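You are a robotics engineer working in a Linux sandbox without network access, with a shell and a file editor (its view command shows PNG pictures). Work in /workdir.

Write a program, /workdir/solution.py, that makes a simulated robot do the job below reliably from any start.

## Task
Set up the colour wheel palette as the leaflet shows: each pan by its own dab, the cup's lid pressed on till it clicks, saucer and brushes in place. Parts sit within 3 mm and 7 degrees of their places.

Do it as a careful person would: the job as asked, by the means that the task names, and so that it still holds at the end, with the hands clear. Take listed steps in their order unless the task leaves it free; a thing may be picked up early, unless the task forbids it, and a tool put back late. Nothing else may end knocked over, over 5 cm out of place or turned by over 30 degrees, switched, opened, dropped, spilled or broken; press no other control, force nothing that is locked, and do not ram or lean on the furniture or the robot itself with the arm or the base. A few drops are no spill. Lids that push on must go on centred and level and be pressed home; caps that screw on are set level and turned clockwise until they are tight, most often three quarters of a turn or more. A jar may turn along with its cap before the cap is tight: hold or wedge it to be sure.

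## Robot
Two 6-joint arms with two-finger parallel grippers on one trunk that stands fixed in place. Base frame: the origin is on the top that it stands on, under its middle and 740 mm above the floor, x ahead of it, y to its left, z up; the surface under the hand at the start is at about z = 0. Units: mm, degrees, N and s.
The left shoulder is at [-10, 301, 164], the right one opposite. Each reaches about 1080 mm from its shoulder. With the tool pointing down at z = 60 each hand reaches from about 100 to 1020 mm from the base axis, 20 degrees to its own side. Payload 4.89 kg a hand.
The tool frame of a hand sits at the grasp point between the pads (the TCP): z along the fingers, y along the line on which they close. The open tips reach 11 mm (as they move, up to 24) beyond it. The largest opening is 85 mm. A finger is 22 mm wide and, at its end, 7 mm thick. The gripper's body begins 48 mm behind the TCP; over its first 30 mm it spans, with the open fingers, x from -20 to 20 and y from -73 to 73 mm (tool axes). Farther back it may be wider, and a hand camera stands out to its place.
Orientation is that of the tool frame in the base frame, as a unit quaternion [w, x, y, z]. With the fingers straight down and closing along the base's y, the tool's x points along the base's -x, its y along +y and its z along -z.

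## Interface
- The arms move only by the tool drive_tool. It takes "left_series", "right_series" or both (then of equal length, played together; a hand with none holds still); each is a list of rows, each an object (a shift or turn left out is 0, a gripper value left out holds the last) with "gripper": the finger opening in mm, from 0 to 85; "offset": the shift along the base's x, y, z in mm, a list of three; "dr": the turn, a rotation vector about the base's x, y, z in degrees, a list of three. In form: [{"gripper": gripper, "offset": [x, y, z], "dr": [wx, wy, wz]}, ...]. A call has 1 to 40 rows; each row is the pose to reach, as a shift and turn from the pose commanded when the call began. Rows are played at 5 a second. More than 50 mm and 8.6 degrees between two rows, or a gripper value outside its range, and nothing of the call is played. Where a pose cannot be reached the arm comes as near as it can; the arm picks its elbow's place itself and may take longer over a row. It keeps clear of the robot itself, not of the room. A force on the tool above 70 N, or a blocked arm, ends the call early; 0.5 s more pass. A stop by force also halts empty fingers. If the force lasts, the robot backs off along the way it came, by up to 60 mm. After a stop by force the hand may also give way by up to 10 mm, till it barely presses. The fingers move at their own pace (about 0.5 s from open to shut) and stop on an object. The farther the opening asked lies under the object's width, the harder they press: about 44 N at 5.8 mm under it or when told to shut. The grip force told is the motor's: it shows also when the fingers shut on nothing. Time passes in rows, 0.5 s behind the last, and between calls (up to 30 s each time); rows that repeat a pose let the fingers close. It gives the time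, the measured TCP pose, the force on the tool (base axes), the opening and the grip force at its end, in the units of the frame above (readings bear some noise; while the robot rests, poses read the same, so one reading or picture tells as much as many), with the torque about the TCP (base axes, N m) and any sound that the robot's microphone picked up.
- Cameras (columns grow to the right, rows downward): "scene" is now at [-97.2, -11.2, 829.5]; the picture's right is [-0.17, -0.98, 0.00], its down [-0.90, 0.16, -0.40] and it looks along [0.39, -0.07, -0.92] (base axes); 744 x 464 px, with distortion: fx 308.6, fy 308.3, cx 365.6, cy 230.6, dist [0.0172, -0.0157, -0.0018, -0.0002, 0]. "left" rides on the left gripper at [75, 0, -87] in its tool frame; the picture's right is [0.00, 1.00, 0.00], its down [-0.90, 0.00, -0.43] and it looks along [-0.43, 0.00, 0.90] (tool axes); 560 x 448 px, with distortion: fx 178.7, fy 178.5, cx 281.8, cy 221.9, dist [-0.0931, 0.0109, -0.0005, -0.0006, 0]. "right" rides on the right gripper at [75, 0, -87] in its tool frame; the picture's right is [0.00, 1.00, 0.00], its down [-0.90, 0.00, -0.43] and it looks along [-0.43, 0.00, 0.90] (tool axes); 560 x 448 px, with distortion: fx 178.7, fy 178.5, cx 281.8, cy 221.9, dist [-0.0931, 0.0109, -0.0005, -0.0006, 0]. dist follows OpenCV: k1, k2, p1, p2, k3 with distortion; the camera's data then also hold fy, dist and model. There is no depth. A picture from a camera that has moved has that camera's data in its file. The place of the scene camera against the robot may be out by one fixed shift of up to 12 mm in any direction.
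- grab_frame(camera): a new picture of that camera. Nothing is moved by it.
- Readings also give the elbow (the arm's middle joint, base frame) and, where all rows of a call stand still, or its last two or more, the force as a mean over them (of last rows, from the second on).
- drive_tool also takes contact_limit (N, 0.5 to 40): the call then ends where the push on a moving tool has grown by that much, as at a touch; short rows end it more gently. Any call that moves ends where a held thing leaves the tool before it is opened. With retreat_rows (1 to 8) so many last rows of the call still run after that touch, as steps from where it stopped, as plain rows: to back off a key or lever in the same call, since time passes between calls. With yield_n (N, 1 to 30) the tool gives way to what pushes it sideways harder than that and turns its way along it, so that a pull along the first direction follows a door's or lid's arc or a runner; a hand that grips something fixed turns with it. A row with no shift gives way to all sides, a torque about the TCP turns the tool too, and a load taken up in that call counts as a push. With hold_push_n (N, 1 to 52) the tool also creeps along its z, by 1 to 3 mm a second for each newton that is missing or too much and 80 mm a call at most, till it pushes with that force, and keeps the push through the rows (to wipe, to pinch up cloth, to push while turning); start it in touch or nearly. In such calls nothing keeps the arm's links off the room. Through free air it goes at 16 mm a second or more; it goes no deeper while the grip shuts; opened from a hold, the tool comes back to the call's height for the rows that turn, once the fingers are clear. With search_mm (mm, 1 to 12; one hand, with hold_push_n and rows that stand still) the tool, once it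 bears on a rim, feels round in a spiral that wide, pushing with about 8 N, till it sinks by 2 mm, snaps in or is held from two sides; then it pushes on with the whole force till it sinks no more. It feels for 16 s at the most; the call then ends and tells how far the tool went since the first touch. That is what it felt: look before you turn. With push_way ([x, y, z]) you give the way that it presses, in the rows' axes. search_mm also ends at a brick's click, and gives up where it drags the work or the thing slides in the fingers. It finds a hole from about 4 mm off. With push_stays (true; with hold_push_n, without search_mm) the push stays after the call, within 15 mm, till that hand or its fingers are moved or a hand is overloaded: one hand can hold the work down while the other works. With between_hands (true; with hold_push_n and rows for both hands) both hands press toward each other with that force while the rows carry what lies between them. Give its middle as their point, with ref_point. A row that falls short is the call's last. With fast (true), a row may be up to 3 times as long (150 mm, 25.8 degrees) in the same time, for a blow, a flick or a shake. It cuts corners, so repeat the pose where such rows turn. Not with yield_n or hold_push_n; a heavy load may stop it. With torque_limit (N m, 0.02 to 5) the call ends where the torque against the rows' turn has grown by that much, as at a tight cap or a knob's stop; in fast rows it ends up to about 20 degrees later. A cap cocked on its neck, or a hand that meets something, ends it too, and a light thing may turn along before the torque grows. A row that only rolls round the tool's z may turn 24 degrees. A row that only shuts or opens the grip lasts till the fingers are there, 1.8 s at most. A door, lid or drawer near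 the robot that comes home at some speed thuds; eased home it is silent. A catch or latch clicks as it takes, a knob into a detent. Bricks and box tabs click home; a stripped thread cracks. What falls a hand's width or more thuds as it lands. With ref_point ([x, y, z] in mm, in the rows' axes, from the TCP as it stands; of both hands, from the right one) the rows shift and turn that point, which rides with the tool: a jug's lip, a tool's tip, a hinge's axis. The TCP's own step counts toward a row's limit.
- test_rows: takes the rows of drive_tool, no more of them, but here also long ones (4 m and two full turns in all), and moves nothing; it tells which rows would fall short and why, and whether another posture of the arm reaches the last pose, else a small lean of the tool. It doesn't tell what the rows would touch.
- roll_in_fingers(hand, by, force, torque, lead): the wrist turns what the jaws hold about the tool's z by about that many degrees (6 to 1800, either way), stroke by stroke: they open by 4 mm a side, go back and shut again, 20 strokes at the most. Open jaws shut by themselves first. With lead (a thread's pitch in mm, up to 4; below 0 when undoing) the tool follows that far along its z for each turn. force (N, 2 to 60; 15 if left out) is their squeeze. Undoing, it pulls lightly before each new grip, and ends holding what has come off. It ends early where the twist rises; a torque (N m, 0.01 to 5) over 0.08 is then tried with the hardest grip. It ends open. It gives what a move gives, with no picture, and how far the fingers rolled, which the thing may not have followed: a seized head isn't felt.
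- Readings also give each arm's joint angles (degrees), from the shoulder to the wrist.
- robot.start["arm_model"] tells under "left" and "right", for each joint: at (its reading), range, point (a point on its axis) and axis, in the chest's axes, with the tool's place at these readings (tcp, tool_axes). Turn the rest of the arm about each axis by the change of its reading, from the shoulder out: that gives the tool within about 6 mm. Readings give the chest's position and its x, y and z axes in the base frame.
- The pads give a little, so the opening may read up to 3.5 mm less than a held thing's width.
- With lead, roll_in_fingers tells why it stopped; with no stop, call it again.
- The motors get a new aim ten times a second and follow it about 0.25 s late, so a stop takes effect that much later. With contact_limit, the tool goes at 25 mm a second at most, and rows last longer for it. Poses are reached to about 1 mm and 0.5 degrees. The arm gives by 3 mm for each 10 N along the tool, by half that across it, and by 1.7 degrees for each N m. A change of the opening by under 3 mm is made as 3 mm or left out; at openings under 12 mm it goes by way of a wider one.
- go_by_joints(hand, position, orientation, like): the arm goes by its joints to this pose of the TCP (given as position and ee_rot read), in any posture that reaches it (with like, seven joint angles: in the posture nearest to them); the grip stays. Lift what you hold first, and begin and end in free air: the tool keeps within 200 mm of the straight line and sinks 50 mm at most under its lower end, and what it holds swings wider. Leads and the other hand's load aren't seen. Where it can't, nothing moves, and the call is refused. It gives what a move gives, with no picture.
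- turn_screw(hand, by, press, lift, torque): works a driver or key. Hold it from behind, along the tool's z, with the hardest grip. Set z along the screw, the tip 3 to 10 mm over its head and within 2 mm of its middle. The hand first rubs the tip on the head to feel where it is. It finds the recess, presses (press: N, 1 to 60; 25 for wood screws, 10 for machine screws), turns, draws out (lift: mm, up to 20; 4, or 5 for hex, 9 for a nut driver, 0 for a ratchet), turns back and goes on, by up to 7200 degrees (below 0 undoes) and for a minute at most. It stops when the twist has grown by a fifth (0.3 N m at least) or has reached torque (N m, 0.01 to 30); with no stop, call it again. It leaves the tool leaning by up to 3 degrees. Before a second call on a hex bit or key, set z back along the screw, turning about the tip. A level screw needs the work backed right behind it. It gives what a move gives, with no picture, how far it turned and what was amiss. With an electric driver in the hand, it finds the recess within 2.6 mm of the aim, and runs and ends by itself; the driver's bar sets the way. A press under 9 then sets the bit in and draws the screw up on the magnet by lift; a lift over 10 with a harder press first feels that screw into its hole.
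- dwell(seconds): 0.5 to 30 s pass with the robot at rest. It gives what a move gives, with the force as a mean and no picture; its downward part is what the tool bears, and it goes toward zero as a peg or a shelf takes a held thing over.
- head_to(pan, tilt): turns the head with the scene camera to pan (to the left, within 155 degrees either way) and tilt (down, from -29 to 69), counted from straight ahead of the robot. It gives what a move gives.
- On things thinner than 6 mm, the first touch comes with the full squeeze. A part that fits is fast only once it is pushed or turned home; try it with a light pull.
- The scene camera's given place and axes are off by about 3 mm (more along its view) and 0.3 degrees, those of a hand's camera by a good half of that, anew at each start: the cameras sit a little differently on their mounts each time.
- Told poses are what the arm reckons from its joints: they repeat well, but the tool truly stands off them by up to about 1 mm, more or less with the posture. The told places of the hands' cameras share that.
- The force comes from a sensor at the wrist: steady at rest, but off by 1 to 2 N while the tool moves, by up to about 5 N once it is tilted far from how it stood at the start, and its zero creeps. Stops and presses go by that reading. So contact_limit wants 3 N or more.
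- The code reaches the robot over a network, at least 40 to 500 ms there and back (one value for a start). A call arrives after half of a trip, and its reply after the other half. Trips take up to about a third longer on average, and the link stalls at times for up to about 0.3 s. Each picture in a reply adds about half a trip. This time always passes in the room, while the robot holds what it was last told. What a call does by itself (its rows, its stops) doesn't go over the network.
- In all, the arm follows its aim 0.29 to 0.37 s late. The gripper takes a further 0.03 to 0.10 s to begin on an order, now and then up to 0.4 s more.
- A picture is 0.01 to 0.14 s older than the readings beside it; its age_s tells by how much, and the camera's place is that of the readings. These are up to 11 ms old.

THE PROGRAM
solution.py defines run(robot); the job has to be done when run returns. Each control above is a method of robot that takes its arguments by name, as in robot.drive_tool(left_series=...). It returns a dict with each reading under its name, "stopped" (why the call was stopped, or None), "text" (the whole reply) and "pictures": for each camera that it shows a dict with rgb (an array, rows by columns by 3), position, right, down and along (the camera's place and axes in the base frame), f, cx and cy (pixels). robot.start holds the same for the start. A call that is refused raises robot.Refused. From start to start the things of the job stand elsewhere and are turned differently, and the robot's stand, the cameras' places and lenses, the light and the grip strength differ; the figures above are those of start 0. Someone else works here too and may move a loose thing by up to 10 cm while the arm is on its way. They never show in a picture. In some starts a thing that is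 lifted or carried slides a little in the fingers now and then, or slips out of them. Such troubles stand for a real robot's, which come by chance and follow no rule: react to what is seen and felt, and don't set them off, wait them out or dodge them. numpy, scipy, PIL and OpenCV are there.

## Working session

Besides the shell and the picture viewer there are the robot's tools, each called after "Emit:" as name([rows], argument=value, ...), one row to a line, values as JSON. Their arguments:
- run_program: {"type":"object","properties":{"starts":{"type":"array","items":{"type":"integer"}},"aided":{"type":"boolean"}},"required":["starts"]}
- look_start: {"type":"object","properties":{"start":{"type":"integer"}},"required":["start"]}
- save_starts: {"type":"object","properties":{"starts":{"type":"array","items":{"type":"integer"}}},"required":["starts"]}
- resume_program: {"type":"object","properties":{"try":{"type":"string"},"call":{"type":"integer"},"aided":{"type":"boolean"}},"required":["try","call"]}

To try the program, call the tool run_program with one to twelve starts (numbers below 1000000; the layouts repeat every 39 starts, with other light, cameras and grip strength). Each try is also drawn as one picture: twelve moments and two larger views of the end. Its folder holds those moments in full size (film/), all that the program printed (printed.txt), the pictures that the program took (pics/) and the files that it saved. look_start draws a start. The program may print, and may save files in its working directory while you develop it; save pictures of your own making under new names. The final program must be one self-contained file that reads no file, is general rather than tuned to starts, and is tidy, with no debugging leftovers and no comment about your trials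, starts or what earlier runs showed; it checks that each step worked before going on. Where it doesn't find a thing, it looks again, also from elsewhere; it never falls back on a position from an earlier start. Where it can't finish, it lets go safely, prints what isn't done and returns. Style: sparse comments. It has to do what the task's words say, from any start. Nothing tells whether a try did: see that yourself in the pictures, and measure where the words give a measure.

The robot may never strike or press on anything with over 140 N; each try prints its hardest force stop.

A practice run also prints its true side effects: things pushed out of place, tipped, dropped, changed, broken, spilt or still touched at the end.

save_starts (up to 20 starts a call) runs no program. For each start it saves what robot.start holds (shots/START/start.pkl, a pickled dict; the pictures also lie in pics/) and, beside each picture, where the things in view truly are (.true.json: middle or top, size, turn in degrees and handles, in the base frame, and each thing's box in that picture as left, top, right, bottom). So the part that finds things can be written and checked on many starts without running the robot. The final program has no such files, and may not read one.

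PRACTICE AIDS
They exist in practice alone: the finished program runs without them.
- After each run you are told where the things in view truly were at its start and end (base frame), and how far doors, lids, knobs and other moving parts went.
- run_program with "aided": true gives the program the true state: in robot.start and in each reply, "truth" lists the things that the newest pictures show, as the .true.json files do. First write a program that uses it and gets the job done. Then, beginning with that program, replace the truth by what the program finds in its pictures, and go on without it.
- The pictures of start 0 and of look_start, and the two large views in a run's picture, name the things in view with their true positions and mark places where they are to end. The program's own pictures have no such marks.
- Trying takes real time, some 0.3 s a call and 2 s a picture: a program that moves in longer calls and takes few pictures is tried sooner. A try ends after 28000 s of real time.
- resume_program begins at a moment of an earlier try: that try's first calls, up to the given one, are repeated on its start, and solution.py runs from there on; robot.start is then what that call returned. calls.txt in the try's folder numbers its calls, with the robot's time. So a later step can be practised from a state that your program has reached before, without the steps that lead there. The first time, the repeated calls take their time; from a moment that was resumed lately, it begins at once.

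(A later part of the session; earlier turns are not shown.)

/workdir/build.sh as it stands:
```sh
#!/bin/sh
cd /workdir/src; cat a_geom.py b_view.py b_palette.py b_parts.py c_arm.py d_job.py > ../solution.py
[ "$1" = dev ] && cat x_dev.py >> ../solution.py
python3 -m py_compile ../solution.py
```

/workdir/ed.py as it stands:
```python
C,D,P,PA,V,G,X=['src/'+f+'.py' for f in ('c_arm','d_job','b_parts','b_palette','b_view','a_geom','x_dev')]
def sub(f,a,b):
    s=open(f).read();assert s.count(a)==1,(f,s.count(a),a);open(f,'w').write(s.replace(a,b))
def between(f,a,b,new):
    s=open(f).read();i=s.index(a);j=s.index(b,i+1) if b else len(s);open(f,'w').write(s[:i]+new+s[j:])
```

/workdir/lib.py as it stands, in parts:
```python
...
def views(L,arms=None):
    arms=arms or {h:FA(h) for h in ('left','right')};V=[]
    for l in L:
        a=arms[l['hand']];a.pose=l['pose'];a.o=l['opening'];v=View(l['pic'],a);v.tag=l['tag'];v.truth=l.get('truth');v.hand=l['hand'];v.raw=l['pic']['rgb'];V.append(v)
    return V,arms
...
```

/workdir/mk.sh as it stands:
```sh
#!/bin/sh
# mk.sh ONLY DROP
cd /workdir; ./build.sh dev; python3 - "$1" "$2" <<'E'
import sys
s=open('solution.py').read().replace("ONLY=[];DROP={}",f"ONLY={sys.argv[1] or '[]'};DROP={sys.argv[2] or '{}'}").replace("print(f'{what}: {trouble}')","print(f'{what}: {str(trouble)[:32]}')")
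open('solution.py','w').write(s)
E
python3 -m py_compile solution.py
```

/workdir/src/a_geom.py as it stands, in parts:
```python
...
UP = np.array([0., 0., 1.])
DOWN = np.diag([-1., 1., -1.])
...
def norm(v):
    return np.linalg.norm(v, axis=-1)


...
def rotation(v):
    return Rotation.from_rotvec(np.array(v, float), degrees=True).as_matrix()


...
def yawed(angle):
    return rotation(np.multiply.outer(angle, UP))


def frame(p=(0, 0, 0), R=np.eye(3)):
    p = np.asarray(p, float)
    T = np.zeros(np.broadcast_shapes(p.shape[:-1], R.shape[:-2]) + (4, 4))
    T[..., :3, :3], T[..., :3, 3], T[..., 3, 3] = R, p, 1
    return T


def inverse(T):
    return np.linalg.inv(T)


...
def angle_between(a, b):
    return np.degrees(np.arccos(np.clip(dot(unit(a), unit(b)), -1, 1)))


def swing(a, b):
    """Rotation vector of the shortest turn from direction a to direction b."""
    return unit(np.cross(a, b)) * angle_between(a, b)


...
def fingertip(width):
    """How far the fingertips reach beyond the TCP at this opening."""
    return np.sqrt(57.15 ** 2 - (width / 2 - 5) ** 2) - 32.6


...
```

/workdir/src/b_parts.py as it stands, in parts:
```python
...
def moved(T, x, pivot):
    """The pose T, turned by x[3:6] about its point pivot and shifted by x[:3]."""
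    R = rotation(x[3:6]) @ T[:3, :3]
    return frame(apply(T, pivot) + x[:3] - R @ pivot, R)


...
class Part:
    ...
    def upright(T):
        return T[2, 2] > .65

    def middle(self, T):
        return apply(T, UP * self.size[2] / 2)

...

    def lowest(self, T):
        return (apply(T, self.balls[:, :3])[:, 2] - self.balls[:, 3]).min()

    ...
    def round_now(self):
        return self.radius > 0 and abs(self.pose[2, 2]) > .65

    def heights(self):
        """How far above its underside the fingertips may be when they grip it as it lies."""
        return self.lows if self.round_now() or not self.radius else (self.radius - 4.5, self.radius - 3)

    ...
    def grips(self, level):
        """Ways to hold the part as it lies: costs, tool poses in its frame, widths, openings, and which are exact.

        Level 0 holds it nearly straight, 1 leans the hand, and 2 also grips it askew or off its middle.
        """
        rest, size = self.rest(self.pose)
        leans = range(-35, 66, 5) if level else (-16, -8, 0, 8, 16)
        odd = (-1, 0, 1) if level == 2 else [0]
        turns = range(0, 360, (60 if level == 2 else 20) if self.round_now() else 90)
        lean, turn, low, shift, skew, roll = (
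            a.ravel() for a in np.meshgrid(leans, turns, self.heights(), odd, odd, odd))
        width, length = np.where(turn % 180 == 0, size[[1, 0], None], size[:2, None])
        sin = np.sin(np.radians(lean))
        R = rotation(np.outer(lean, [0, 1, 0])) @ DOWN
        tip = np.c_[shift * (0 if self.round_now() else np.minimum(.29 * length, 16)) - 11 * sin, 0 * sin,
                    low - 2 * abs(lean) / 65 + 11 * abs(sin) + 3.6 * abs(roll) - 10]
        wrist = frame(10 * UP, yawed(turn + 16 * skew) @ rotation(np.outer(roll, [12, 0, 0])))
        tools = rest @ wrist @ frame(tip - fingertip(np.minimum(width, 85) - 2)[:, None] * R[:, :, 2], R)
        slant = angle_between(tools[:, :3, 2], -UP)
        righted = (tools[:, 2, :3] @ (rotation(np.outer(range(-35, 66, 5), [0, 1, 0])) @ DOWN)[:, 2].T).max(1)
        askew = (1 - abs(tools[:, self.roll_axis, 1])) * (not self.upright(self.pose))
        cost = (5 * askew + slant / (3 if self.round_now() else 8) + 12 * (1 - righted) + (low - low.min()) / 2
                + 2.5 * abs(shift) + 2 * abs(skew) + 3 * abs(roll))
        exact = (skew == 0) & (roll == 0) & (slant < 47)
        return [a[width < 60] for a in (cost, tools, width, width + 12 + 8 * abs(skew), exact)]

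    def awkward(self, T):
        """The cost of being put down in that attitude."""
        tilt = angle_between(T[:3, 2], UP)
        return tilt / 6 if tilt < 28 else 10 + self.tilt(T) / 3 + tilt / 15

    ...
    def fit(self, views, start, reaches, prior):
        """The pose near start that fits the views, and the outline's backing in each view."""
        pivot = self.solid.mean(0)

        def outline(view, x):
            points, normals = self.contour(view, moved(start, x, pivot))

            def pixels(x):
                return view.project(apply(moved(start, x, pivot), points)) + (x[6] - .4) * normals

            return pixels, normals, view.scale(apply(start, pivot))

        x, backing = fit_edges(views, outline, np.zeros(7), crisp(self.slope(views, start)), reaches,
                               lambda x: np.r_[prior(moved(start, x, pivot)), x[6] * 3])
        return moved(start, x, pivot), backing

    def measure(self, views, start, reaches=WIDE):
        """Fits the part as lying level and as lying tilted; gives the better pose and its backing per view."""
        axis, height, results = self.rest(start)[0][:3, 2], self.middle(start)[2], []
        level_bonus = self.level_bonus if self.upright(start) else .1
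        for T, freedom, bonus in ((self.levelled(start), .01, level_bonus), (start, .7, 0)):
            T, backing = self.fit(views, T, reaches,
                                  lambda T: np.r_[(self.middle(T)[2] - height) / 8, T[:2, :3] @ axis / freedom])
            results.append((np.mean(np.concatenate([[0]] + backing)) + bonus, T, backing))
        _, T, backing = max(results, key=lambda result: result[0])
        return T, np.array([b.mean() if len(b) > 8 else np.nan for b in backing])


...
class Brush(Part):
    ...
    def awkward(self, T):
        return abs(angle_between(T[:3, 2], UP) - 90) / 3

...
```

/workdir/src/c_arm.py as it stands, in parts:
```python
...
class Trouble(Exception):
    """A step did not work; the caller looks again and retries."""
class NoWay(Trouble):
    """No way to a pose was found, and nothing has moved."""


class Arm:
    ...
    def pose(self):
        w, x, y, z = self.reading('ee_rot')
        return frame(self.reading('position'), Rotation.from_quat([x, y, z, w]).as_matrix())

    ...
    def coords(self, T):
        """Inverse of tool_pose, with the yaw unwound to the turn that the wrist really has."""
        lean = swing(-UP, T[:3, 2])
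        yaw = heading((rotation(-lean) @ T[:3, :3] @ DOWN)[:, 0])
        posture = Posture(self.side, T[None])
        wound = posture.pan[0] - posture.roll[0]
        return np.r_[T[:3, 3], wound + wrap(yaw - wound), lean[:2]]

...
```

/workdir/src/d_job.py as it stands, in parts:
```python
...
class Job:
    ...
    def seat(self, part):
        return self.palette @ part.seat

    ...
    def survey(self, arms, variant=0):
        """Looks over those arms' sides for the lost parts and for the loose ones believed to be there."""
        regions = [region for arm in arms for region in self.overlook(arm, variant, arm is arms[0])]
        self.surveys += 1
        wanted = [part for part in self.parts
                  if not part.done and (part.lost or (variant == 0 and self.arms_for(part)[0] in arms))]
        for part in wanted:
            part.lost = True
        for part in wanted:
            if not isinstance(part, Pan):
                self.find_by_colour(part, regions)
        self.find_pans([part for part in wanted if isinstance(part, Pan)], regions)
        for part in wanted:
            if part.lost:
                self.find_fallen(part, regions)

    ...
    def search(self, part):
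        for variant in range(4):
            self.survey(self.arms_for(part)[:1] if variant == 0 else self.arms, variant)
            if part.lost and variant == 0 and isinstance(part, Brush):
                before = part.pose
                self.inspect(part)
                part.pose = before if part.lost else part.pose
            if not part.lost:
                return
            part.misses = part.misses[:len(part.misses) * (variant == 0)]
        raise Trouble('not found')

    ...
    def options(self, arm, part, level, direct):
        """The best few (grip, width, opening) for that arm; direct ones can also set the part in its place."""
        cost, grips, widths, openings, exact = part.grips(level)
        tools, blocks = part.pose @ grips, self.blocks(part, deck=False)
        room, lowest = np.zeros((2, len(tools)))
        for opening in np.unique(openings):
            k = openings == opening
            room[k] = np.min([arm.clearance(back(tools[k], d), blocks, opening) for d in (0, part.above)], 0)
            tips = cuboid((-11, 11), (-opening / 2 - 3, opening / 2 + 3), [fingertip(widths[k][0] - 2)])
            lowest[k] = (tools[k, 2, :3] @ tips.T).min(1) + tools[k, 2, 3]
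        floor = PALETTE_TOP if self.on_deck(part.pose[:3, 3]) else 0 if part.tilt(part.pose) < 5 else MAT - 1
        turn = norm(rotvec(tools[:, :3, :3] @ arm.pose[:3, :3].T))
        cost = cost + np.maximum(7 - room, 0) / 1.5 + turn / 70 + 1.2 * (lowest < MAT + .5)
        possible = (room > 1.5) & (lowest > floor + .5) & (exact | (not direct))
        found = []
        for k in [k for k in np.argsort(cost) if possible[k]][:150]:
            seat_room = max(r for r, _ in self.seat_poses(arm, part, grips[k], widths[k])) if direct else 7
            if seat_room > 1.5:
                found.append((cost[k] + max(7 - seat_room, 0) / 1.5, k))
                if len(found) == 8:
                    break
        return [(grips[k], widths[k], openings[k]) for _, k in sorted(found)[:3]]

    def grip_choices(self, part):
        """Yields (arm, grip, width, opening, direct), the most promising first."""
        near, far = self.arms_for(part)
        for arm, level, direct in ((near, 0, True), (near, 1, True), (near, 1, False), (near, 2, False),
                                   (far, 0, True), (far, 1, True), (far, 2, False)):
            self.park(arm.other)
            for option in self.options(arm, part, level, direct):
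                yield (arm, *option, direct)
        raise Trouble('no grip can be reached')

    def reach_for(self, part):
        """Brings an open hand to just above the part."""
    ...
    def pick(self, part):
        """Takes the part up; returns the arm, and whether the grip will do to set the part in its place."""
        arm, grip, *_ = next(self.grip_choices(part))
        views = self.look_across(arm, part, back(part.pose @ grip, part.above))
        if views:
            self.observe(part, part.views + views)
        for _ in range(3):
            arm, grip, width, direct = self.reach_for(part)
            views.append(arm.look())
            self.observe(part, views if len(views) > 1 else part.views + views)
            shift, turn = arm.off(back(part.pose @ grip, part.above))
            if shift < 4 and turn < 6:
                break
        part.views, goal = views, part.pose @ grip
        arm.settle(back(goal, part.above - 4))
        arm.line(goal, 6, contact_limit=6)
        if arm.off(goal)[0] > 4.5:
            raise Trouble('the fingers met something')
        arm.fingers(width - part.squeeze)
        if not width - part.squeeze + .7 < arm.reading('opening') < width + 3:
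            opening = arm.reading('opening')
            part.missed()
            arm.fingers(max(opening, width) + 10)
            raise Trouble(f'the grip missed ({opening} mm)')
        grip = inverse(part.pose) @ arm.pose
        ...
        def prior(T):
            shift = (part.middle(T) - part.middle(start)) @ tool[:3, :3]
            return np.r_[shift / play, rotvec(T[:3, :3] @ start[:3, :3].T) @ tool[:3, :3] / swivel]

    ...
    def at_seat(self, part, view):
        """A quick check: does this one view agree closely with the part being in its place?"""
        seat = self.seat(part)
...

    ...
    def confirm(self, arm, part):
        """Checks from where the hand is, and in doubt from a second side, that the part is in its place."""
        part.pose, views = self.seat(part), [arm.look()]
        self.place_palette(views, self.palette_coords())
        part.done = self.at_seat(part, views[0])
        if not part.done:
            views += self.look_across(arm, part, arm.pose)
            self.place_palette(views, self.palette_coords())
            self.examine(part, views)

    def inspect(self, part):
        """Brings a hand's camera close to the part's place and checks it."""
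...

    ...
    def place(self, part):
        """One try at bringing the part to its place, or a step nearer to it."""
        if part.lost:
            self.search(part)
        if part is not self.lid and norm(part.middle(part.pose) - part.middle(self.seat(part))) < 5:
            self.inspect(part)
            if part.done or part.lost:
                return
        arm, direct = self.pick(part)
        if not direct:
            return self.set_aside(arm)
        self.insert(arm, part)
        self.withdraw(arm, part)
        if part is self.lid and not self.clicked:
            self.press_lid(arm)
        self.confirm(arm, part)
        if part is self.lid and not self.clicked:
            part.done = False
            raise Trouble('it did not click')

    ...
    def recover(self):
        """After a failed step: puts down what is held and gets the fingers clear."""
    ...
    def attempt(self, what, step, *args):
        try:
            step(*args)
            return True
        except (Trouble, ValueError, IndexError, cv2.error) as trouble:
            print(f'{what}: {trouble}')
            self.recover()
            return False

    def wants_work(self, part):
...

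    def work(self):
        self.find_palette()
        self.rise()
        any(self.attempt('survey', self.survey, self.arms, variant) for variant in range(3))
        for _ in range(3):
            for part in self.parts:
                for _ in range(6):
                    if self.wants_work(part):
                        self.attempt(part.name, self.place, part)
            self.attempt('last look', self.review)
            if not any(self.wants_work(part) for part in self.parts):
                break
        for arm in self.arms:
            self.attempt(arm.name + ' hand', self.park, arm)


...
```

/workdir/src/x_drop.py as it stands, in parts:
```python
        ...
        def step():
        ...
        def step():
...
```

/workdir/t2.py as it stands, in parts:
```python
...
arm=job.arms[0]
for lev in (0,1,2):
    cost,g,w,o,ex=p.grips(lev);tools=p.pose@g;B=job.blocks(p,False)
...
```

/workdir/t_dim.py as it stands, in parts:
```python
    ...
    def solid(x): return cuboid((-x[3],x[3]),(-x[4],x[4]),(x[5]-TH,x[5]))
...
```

```bash
cd /workdir; python3 - <<'E'
from ed import *
between(PA,"    def grips(self, level):","    def awkward(self, T):",'''    def grips(self, level):
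        """Ways to hold the part as it lies: costs, tool poses in its frame, widths, openings, and which are exact.

        Level 0 holds it nearly straight, 1 leans the hand, and 2 and 3 also grip it askew or off its middle.
        """
        rest, size = self.rest(self.pose)
        leans = ((-16, -8, 0, 8, 16), range(-35, 66, 5), range(-35, 66, 5), range(-35, 66, 10))[level]
        odd = ([0], [0], (-1, 0, 1), (-2, -1, 0, 1, 2))[level]
        turns = range(0, 360, (60 if level > 1 else 20) if self.round_now() else 90)
        lean, turn, low, shift, skew, roll = (
            a.ravel() for a in np.meshgrid(leans, turns, self.heights(), np.unique(np.sign(odd)), odd, odd))
        width, length = np.where(turn % 180 == 0, size[[1, 0], None], size[:2, None])
        sin = np.sin(np.radians(lean))
        R = rotation(np.outer(lean, [0, 1, 0])) @ DOWN
        tip = np.c_[shift * (0 if self.round_now() else np.minimum(.29 * length, 16)) - 11 * sin, 0 * sin,
                    low - 2 * abs(lean) / 65 + 11 * abs(sin) + 3.6 * (roll != 0) - 10]
        wrist = frame(10 * UP, yawed(turn + 16 * skew) @ rotation(np.outer(roll, [12, 0, 0])))
        tools = rest @ wrist @ frame(tip - fingertip(np.minimum(width, 85) - 2)[:, None] * R[:, :, 2], R)
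        slant = angle_between(tools[:, :3, 2], -UP)
        righted = (tools[:, 2, :3] @ (rotation(np.outer(range(-35, 66, 5), [0, 1, 0])) @ DOWN)[:, 2].T).max(1)
        askew = (1 - abs(tools[:, self.roll_axis, 1])) * (not self.upright(self.pose))
        cost = (5 * askew + slant / (3 if self.round_now() else 8) + 12 * (1 - righted) + (low - low.min()) / 2
                + 2.5 * abs(shift) + 2 * abs(skew) + 3 * abs(roll))
        exact = (skew == 0) & (roll == 0) & (slant < 47)
        return [a[width < 60] for a in (cost, tools, width, width + 12 + 8 * abs(skew), exact)]

''')
E
sed -i 's/for lev in (0,1,2)/for lev in (2,3)/' t2.py; cat >> t2.py <<'E'
t=time.time();o=job.options(arm,p,3,False);print(time.time()-t)
for g,w,op in o: print(arm.coords(p.pose@g),w,op,inverse(g)[:3,3],g[:3,:3])
E
python3 t2.py
```

```text
2 6804 -3.326708984375 [196.89 395.44  34.03 -60.95  25.3   35.81] 34.0
 n room>1.5 0 lowest of those []
3 252 -10.356265258789062 [188.05 394.47  29.19 -64.2   36.93  17.94] 34.0
 n room>1.5 0 lowest of those []
0.03876495361328125Traceback (most recent call last):
  File "<stdin>", line 2, in <module>
  File "/workdir/ed.py", line 5, in between
    s=open(f).read();i=s.index(a);j=s.index(b,i+1) if b else len(s);open(f,'w').write(s[:i]+new+s[j:])
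                       ~~~~~~~^^^
ValueError: substring not found
```

```bash
cd /workdir; python3 - <<'E'
from ed import *
sub(P,"and 2 also grips it askew or off its middle.","and 2 and 3 also grip it askew or off its middle.")
sub(P,'''        leans = range(-35, 66, 5) if level else (-16, -8, 0, 8, 16)
        odd = (-1, 0, 1) if level == 2 else [0]
        turns = range(0, 360, (60 if level == 2 else 20) if self.round_now() else 90)
        lean, turn, low, shift, skew, roll = (
            a.ravel() for a in np.meshgrid(leans, turns, self.heights(), odd, odd, odd))
''','''        leans = ((-16, -8, 0, 8, 16), range(-35, 66, 5), range(-35, 66, 5), range(-35, 66, 10))[level]
        odd = ([0], [0], (-1, 0, 1), (-2, -1, 0, 1, 2))[level]
        turns = range(0, 360, (60 if level > 1 else 20) if self.round_now() else 90)
        lean, turn, low, shift, skew, roll = (
            a.ravel() for a in np.meshgrid(leans, turns, self.heights(), np.unique(np.sign(odd)), odd, odd))
''')
sub(P,"3.6 * abs(roll) - 10]","3.6 * (roll != 0) - 10]")
E
python3 t2.py
```

```text
2 6804 -3.326708984375 [196.89 395.44  34.03 -60.95  25.3   35.81] 34.0
 n room>1.5 0 lowest of those []
3 9900 6.5703274737064135 [196.9  396.3   43.21 177.47   4.33  22.42] 22.0
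 n room>1.5 11 lowest of those [10.38 11.57 13.52 14.1  14.98]
1.0798451900482178
[190.82 399.26  37.36 191.46  -4.81  28.25] 22.0 42.0 [13.18  4.07 32.15] [[ 0.85 -0.25 -0.46]
 [-0.   -0.88  0.48]
 [-0.52 -0.41 -0.75]]
[200.22 401.09  40.44 191.46  -4.81  28.25] 22.0 42.0 [ 6.25  4.07 39.45] [[ 0.85 -0.25 -0.46]
 [-0.   -0.88  0.48]
 [-0.52 -0.41 -0.75]]
[193.67 394.83  36.75 -30.62  16.65  30.69] 34.0 62.0 [-15.19  -2.08  30.91] [[-0.45  0.83 -0.33]
 [ 0.4   0.52  0.76]
 [ 0.8   0.21 -0.56]]
```

```bash
cd /workdir; python3 - <<'E'
from ed import *
sub(P,"lambda x: np.r_[prior(moved(start, x, pivot)), x[6] * 3])",
 "lambda x: np.r_[prior(moved(start, x, pivot)), x[6] * 3, x[3:6] @ spin])")
sub(P,"""        pivot = self.solid.mean(0)

        def outline""","""        pivot, spin = self.solid.mean(0), start[:3, 2] * self.radius

        def outline""")
sub(P,"""        level_bonus = self.level_bonus if self.upright(start) else .1
""","""        level_bonus, play = self.level_bonus if self.upright(start) else .1, 8 if len(views) > 1 else 1
""")
sub(P,"(self.middle(T)[2] - height) / 8,","(self.middle(T)[2] - height) / play,")
sub(P,"""    def lowest(self, T):""","""    def squared(self, T, jaws):
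        \"\"\"The pose T after jaws that close along that direction have turned the part's nearest faces to them.\"\"\"
        along = jaws @ T[:3, :3] * ([1, 1, 0] if self.round_now() else 1)
        along = along * (abs(along) == abs(along).max()) if not self.radius else along * (abs(along) > .5 or 1)
        return moved(T, np.r_[0, 0, 0, swing(T[:3, :3] @ along, jaws)], self.solid.mean(0))

    def lowest(self, T):""") if 0 else None
sub(D,"""        possible = (room > 1.5) & (lowest""","""        possible = (room > (1.5 if level else 3.5)) & (lowest""")
sub(D,"(far, 0, True), (far, 1, True), (far, 2, False)):","(far, 0, True), (far, 1, True), (near, 3, False), (far, 2, False)):")
sub(D,"""        raise Trouble('no grip can be reached')""","""        part.lost = True
        raise NoWay('no grip can be reached')""")
sub(D,"""        for _ in range(3):
            arm, grip, width, direct = self.reach_for(part)""","""        for _ in range(4):
            arm, grip, width, direct = self.reach_for(part)""")
sub(D,"""            if shift < 4 and turn < 6:
                break
""","""            if shift < 4 and turn < 6:
                break
        else:
            part.lost = True
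            raise Trouble('the looks at it do not agree')
""")
sub(D,"""        part.done = self.at_seat(part, views[0])
        if not part.done:
            views +=""","""        if self.at_seat(part, views[0]):
            part.done, part.lost = True, False
        else:
            views +=""")
sub(D,"""        if part is not self.lid and norm(part.middle(part.pose) - part.middle(self.seat(part))) < 5:
            self.inspect(part)
            if part.done or part.lost:
                return
""","""        if part is not self.lid and norm(part.middle(part.pose) - part.middle(self.seat(part))) < 5:
            self.inspect(part)
        if part.done or part.lost:
            return
""")
E
OMP_NUM_THREADS=1 python3 t_f3.py | sed 's/ | lid?//; s/ | saucer?//; s/ pan//g; s/ n0//g; s/ t0//g; s/right/R/g; s/left/L/g; s/ dTrue//g' | grep -v "^[0-9]* lid?$"
```

```text
0 brown [ 187. -422.] y-23 R room2.4 sl25
1 brown [ 184. -418.] y-80 R room4.2 sl30
2 blue [177. 299.] y53 L room6.5 sl35
4 blue [221. 339.] y97 t14 L room3.5 sl16
5 purple [ 316. -343.] y-36 R room2.5 sl5
8 red [ 217. -311.] y-19 R room2.8 sl15 | beige [ 282. -474.] y44 R dFalse room1.5 sl60 | teal [ 198. -370.] y-12 R room6.6 sl35 | brown [ 173. -469.] y50 R dFalse room9.1 sl30
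9 brown [ 185. -405.] y53 R dFalse room7.0 sl30
10 teal [ 172. -350.] y-100 t17 R dFalse room1.6 sl60
13 blue?
14 blue [206. 312.] y16 L room4.0 sl16 | teal [ 186. -322.] y1 R room8.7 sl30 | brown [ 228. -414.] y-156 R room3.8 sl16
15 red [ 239. -394.] y135 R room4.0 sl16 | purple [ 303. -442.] y3 R room4.0 sl16
16 beige [ 319. -475.] y148 R room4.0 sl35
17 brown?
18 brown?
19 teal [ 197. -382.] y-24 R room7.0 sl35
20 beige [ 279. -419.] y-74 R dFalse room1.6 sl60
21 purple [ 297. -421.] y-154 R room3.7 sl8
22 teal [ 206. -351.] y-103 R room3.5 sl20
23 blue [195. 349.] y-71 L room12.6 sl30 | beige [ 321. -428.] y52 t18 R room3.9 sl0 | teal? | brown?
24 blue [186. 385.] y-39 t14 L room5.5 sl30
25 brown [ 234. -413.] y-59 R room4.0 sl16
26 blue [181. 378.] y-122 L room6.4 sl30
27 brown [ 179. -421.] y-150 t19 R dFalse room6.6 sl30
28 beige [ 329. -418.] y95 R dFalse room1.6 sl50
29 purple [ 324. -308.] y75 R room3.9 sl8 | brown [ 181. -435.] y-72 t13 R dFalse room9.5 sl30
30 red [ 171. -349.] y58 t13 R room5.9 sl30 | purple [ 305. -414.] y-159 R room2.1 sl0 | brown [ 173. -487.] y67 t15 R room11.3 sl30
31 brown?
32 purple [ 299. -391.] y48 R room2.9 sl5 | beige [ 318. -466.] y15 R room5.5 sl30 | green [265. 352.] y128 t16 L room3.7 sl16 | teal [ 176. -375.] y150 t16 R dFalse room4.7 sl30 | brown [ 228. -470.] y36 R room6.9 sl30
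33 blue [180. 293.] y121 L room8.1 sl30 | purple [ 311. -418.] y23 R room3.6 sl0
35 brown [ 179. -437.] y-139 t12 R dFalse room1.6 sl28
36 blue [216. 396.] y30 t14 L room8.6 sl30 | brown [ 210. -375.] y-17 R room13.1 sl35
```

```bash
cd /workdir; python3 - <<'E'
from ed import *
sub(P,"((-16, -8, 0, 8, 16), range(-35, 66, 5), range(-35, 66, 5), range(-35, 66, 10))[level]","range(-36, 66, (4, 4, 5, 10)[level]) if level else range(-16, 17, 8)")
sub(D,"""        except (Trouble, ValueError, IndexError, cv2.error) as trouble:
            print(f'{what}: {trouble}')
            self.recover()
            return False
""","""        except (Trouble, ValueError, IndexError, cv2.error) as trouble:
            print(f'{what}: {trouble}')
            self.recover()
            return trouble
""")
sub(D,"""        try:
            step(*args)
            return True
""","""        \"\"\"Runs the step; returns what went wrong in it, if anything did.\"\"\"
        try:
            step(*args)
""")
sub(D,"any(self.attempt('survey', self.survey, self.arms, variant) for variant in range(3))","all(self.attempt('survey', self.survey, self.arms, variant) for variant in range(3))")
sub(D,"""                for _ in range(6):
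                    if self.wants_work(part):
                        self.attempt(part.name, self.place, part)
""","""                self.persist(part)
""")
sub(D,"""    def work(self):""","""    def persist(self, part):
        \"\"\"Keeps trying to place the part, unless it turns out twice that it cannot be found or reached.\"\"\"
        dead_ends = 0
        for _ in range(7):
            if self.wants_work(part) and dead_ends < 2:
                dead_ends += isinstance(self.attempt(part.name, self.place, part), NoWay)

    def work(self):""")
sub(D,"raise Trouble('not found')","raise NoWay('not found')")
sub(C,'"""No way to a pose was found, and nothing has moved."""','"""No way to do it was found, and nothing was touched."""')
E
OMP_NUM_THREADS=1 python3 t_f3.py 8 10 20 28 35| sed 's/ | lid?//; s/ | saucer?//; s/ pan//g; s/ n0//g; s/ t0//g; s/right/R/g; s/left/L/g; s/ dTrue//g'; ./build.sh
```

```text
8 red [ 217. -311.] y-19 R room9.0 sl32 | blue [188. 337.] y142 L room12.4 sl28 | beige [ 282. -474.] y44 R room1.7 sl8 | teal [ 198. -370.] y-12 R room8.1 sl36 | brown [ 173. -469.] y50 R dFalse room6.7 sl26
10 teal [ 172. -350.] y-100 t17 R dFalse room1.6 sl60
20 beige [ 279. -419.] y-74 R dFalse room1.6 sl60
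28 beige [ 329. -418.] y95 R room2.3 sl4
35 brown [ 179. -437.] y-139 t12 R dFalse room1.6 sl28
```

Emit:
run_program(starts=[13,20], aided=false)

```text
start 13: the program ran to its end; ended at 912 s after 546 calls; force stops 0; side effects: none; picture: runs/018_start13/film.png
truly, at the start (base frame, mm): colour wheel palette middle [309.0, -22.0, 18.0], turned -95.0 degrees; orange paint pan middle [187.0, 299.0, 14.0], turned -69.0 degrees; black paint pan middle [221.0, 213.0, 14.0], turned 13.0 degrees; green paint pan middle [298.0, 367.0, 14.0], turned 112.0 degrees; pink paint pan middle [290.0, 282.0, 14.0], turned 0.0 degrees; grey paint pan middle [294.0, 184.0, 14.0], turned -19.0 degrees; red paint pan middle [234.0, -246.0, 14.0], turned -139.0 degrees; teal paint pan middle [233.0, -308.0, 14.0], turned -10.0 degrees; brown paint pan middle [226.0, -398.0, 14.0], turned 130.0 degrees; yellow paint pan middle [287.0, -252.0, 14.0], turned -8.0 degrees; purple paint pan middle [307.0, -343.0, 14.0], turned -122.0 degrees; beige paint pan middle [334.0, -438.0, 12.0], turned 130.0 degrees; wash brush middle [362.0, -332.0, 76.0], turned -90.0 degrees; quill brush middle [362.0, -394.0, 76.0], turned -90.0 degrees; water cup middle [366.0, 215.0, 28.0], turned -89.0 degrees; glazed saucer middle [349.0, -280.0, 15.0], turned 96.0 degrees
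truly, at the end (base frame, mm): colour wheel palette middle [309.0, -23.0, 18.0], turned -95.0 degrees; blue paint pan middle [243.0, -65.0, 17.0], turned -155.0 degrees; orange paint pan middle [367.0, -76.0, 17.0], turned 145.0 degrees; black paint pan middle [350.0, 25.0, 17.0], turned -125.0 degrees; green paint pan middle [249.0, 8.0, 17.0], turned 145.0 degrees; pink paint pan middle [301.0, -106.0, 17.0], turned -96.0 degrees; grey paint pan middle [373.0, -5.0, 17.0], turned 25.0 degrees; red paint pan middle [338.0, -99.0, 17.0], turned -65.0 degrees; teal paint pan middle [236.0, -27.0, 17.0], turned -5.0 degrees; brown paint pan middle [315.0, 37.0, 17.0], turned -95.0 degrees; yellow paint pan middle [380.0, -40.0, 17.0], turned -5.0 degrees; purple paint pan middle [267.0, -93.0, 17.0], turned -126.0 degrees; beige paint pan middle [278.0, 31.0, 17.0], turned 114.0 degrees; wash brush middle [330.0, -160.0, 79.0], turned -84.0 degrees; quill brush middle [263.0, -154.0, 79.0], turned -66.0 degrees; water cup middle [308.0, -35.0, 31.0], turned -85.0 degrees
blue pan: the grip missed (13.6 mm)
Everything is in its place.

start 20: the program ran to its end; ended at 676 s after 496 calls; force stops 0; side effects: none; picture: runs/018_start20/film.png
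truly, at the start (base frame, mm): colour wheel palette middle [312.0, -1.0, 18.0], turned -88.0 degrees; blue paint pan middle [236.0, 374.0, 14.0], turned -129.0 degrees; orange paint pan middle [200.0, 268.0, 14.0], turned -102.0 degrees; black paint pan middle [202.0, 197.0, 14.0], turned 74.0 degrees; green paint pan middle [287.0, 348.0, 14.0], turned -13.0 degrees; pink paint pan middle [303.0, 293.0, 14.0], turned -123.0 degrees; grey paint pan middle [275.0, 222.0, 14.0], turned -45.0 degrees; red paint pan middle [199.0, -227.0, 14.0], turned 15.0 degrees; teal paint pan middle [188.0, -281.0, 14.0], turned -175.0 degrees; brown paint pan middle [213.0, -426.0, 11.0], turned -119.0 degrees; yellow paint pan middle [295.0, -211.0, 12.0], turned -13.0 degrees; purple paint pan middle [267.0, -330.0, 14.0], turned -78.0 degrees; beige paint pan middle [279.0, -419.0, 14.0], turned -74.0 degrees; wash brush middle [347.0, -356.0, 76.0], turned -107.0 degrees; quill brush middle [329.0, -416.0, 76.0], turned -107.0 degrees; water cup middle [378.0, 250.0, 28.0], turned -42.0 degrees
truly, at the end (base frame, mm): colour wheel palette middle [312.0, -1.0, 18.0], turned -88.0 degrees; blue paint pan middle [251.0, -51.0, 17.0], turned -148.0 degrees; orange paint pan middle [376.0, -46.0, 17.0], turned 152.0 degrees; black paint pan middle [346.0, 51.0, 17.0], turned -118.0 degrees; green paint pan middle [249.0, 21.0, 17.0], turned -27.0 degrees; pink paint pan middle [315.0, -85.0, 17.0], turned 93.0 degrees; grey paint pan middle [374.0, 26.0, 17.0], turned 32.0 degrees; red paint pan middle [350.0, -73.0, 17.0], turned 122.0 degrees; teal paint pan middle [241.0, -15.0, 17.0], turned -178.0 degrees; brown paint pan middle [309.0, 59.0, 17.0], turned 92.0 degrees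; yellow paint pan middle [384.0, -10.0, 17.0], turned 2.0 degrees; purple paint pan middle [279.0, -76.0, 17.0], turned -118.0 degrees; beige paint pan middle [274.0, 49.0, 17.0], turned -58.0 degrees; wash brush middle [350.0, -134.0, 79.0], turned -115.0 degrees; quill brush middle [284.0, -137.0, 79.0], turned -95.0 degrees; water cup middle [312.0, -12.0, 31.0], turned -90.0 degrees
Everything is in its place.
```

View /workdir/runs/018_start13/film.png

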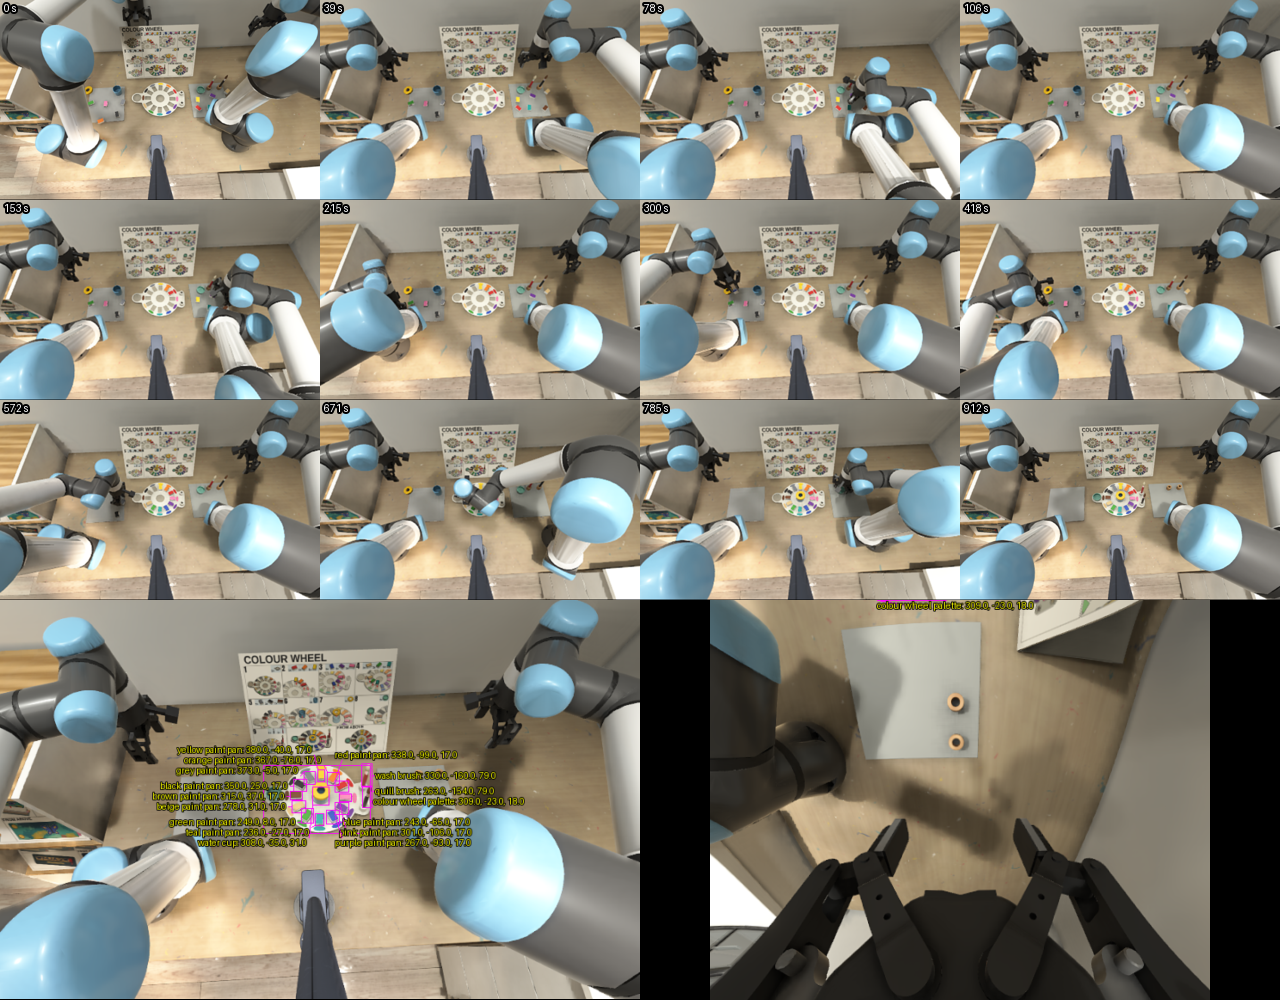

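```bash
cd /workdir; cp solution.py tmp/solution_v1.py; ./mk.sh "" ""
```

```text
(no output)
```

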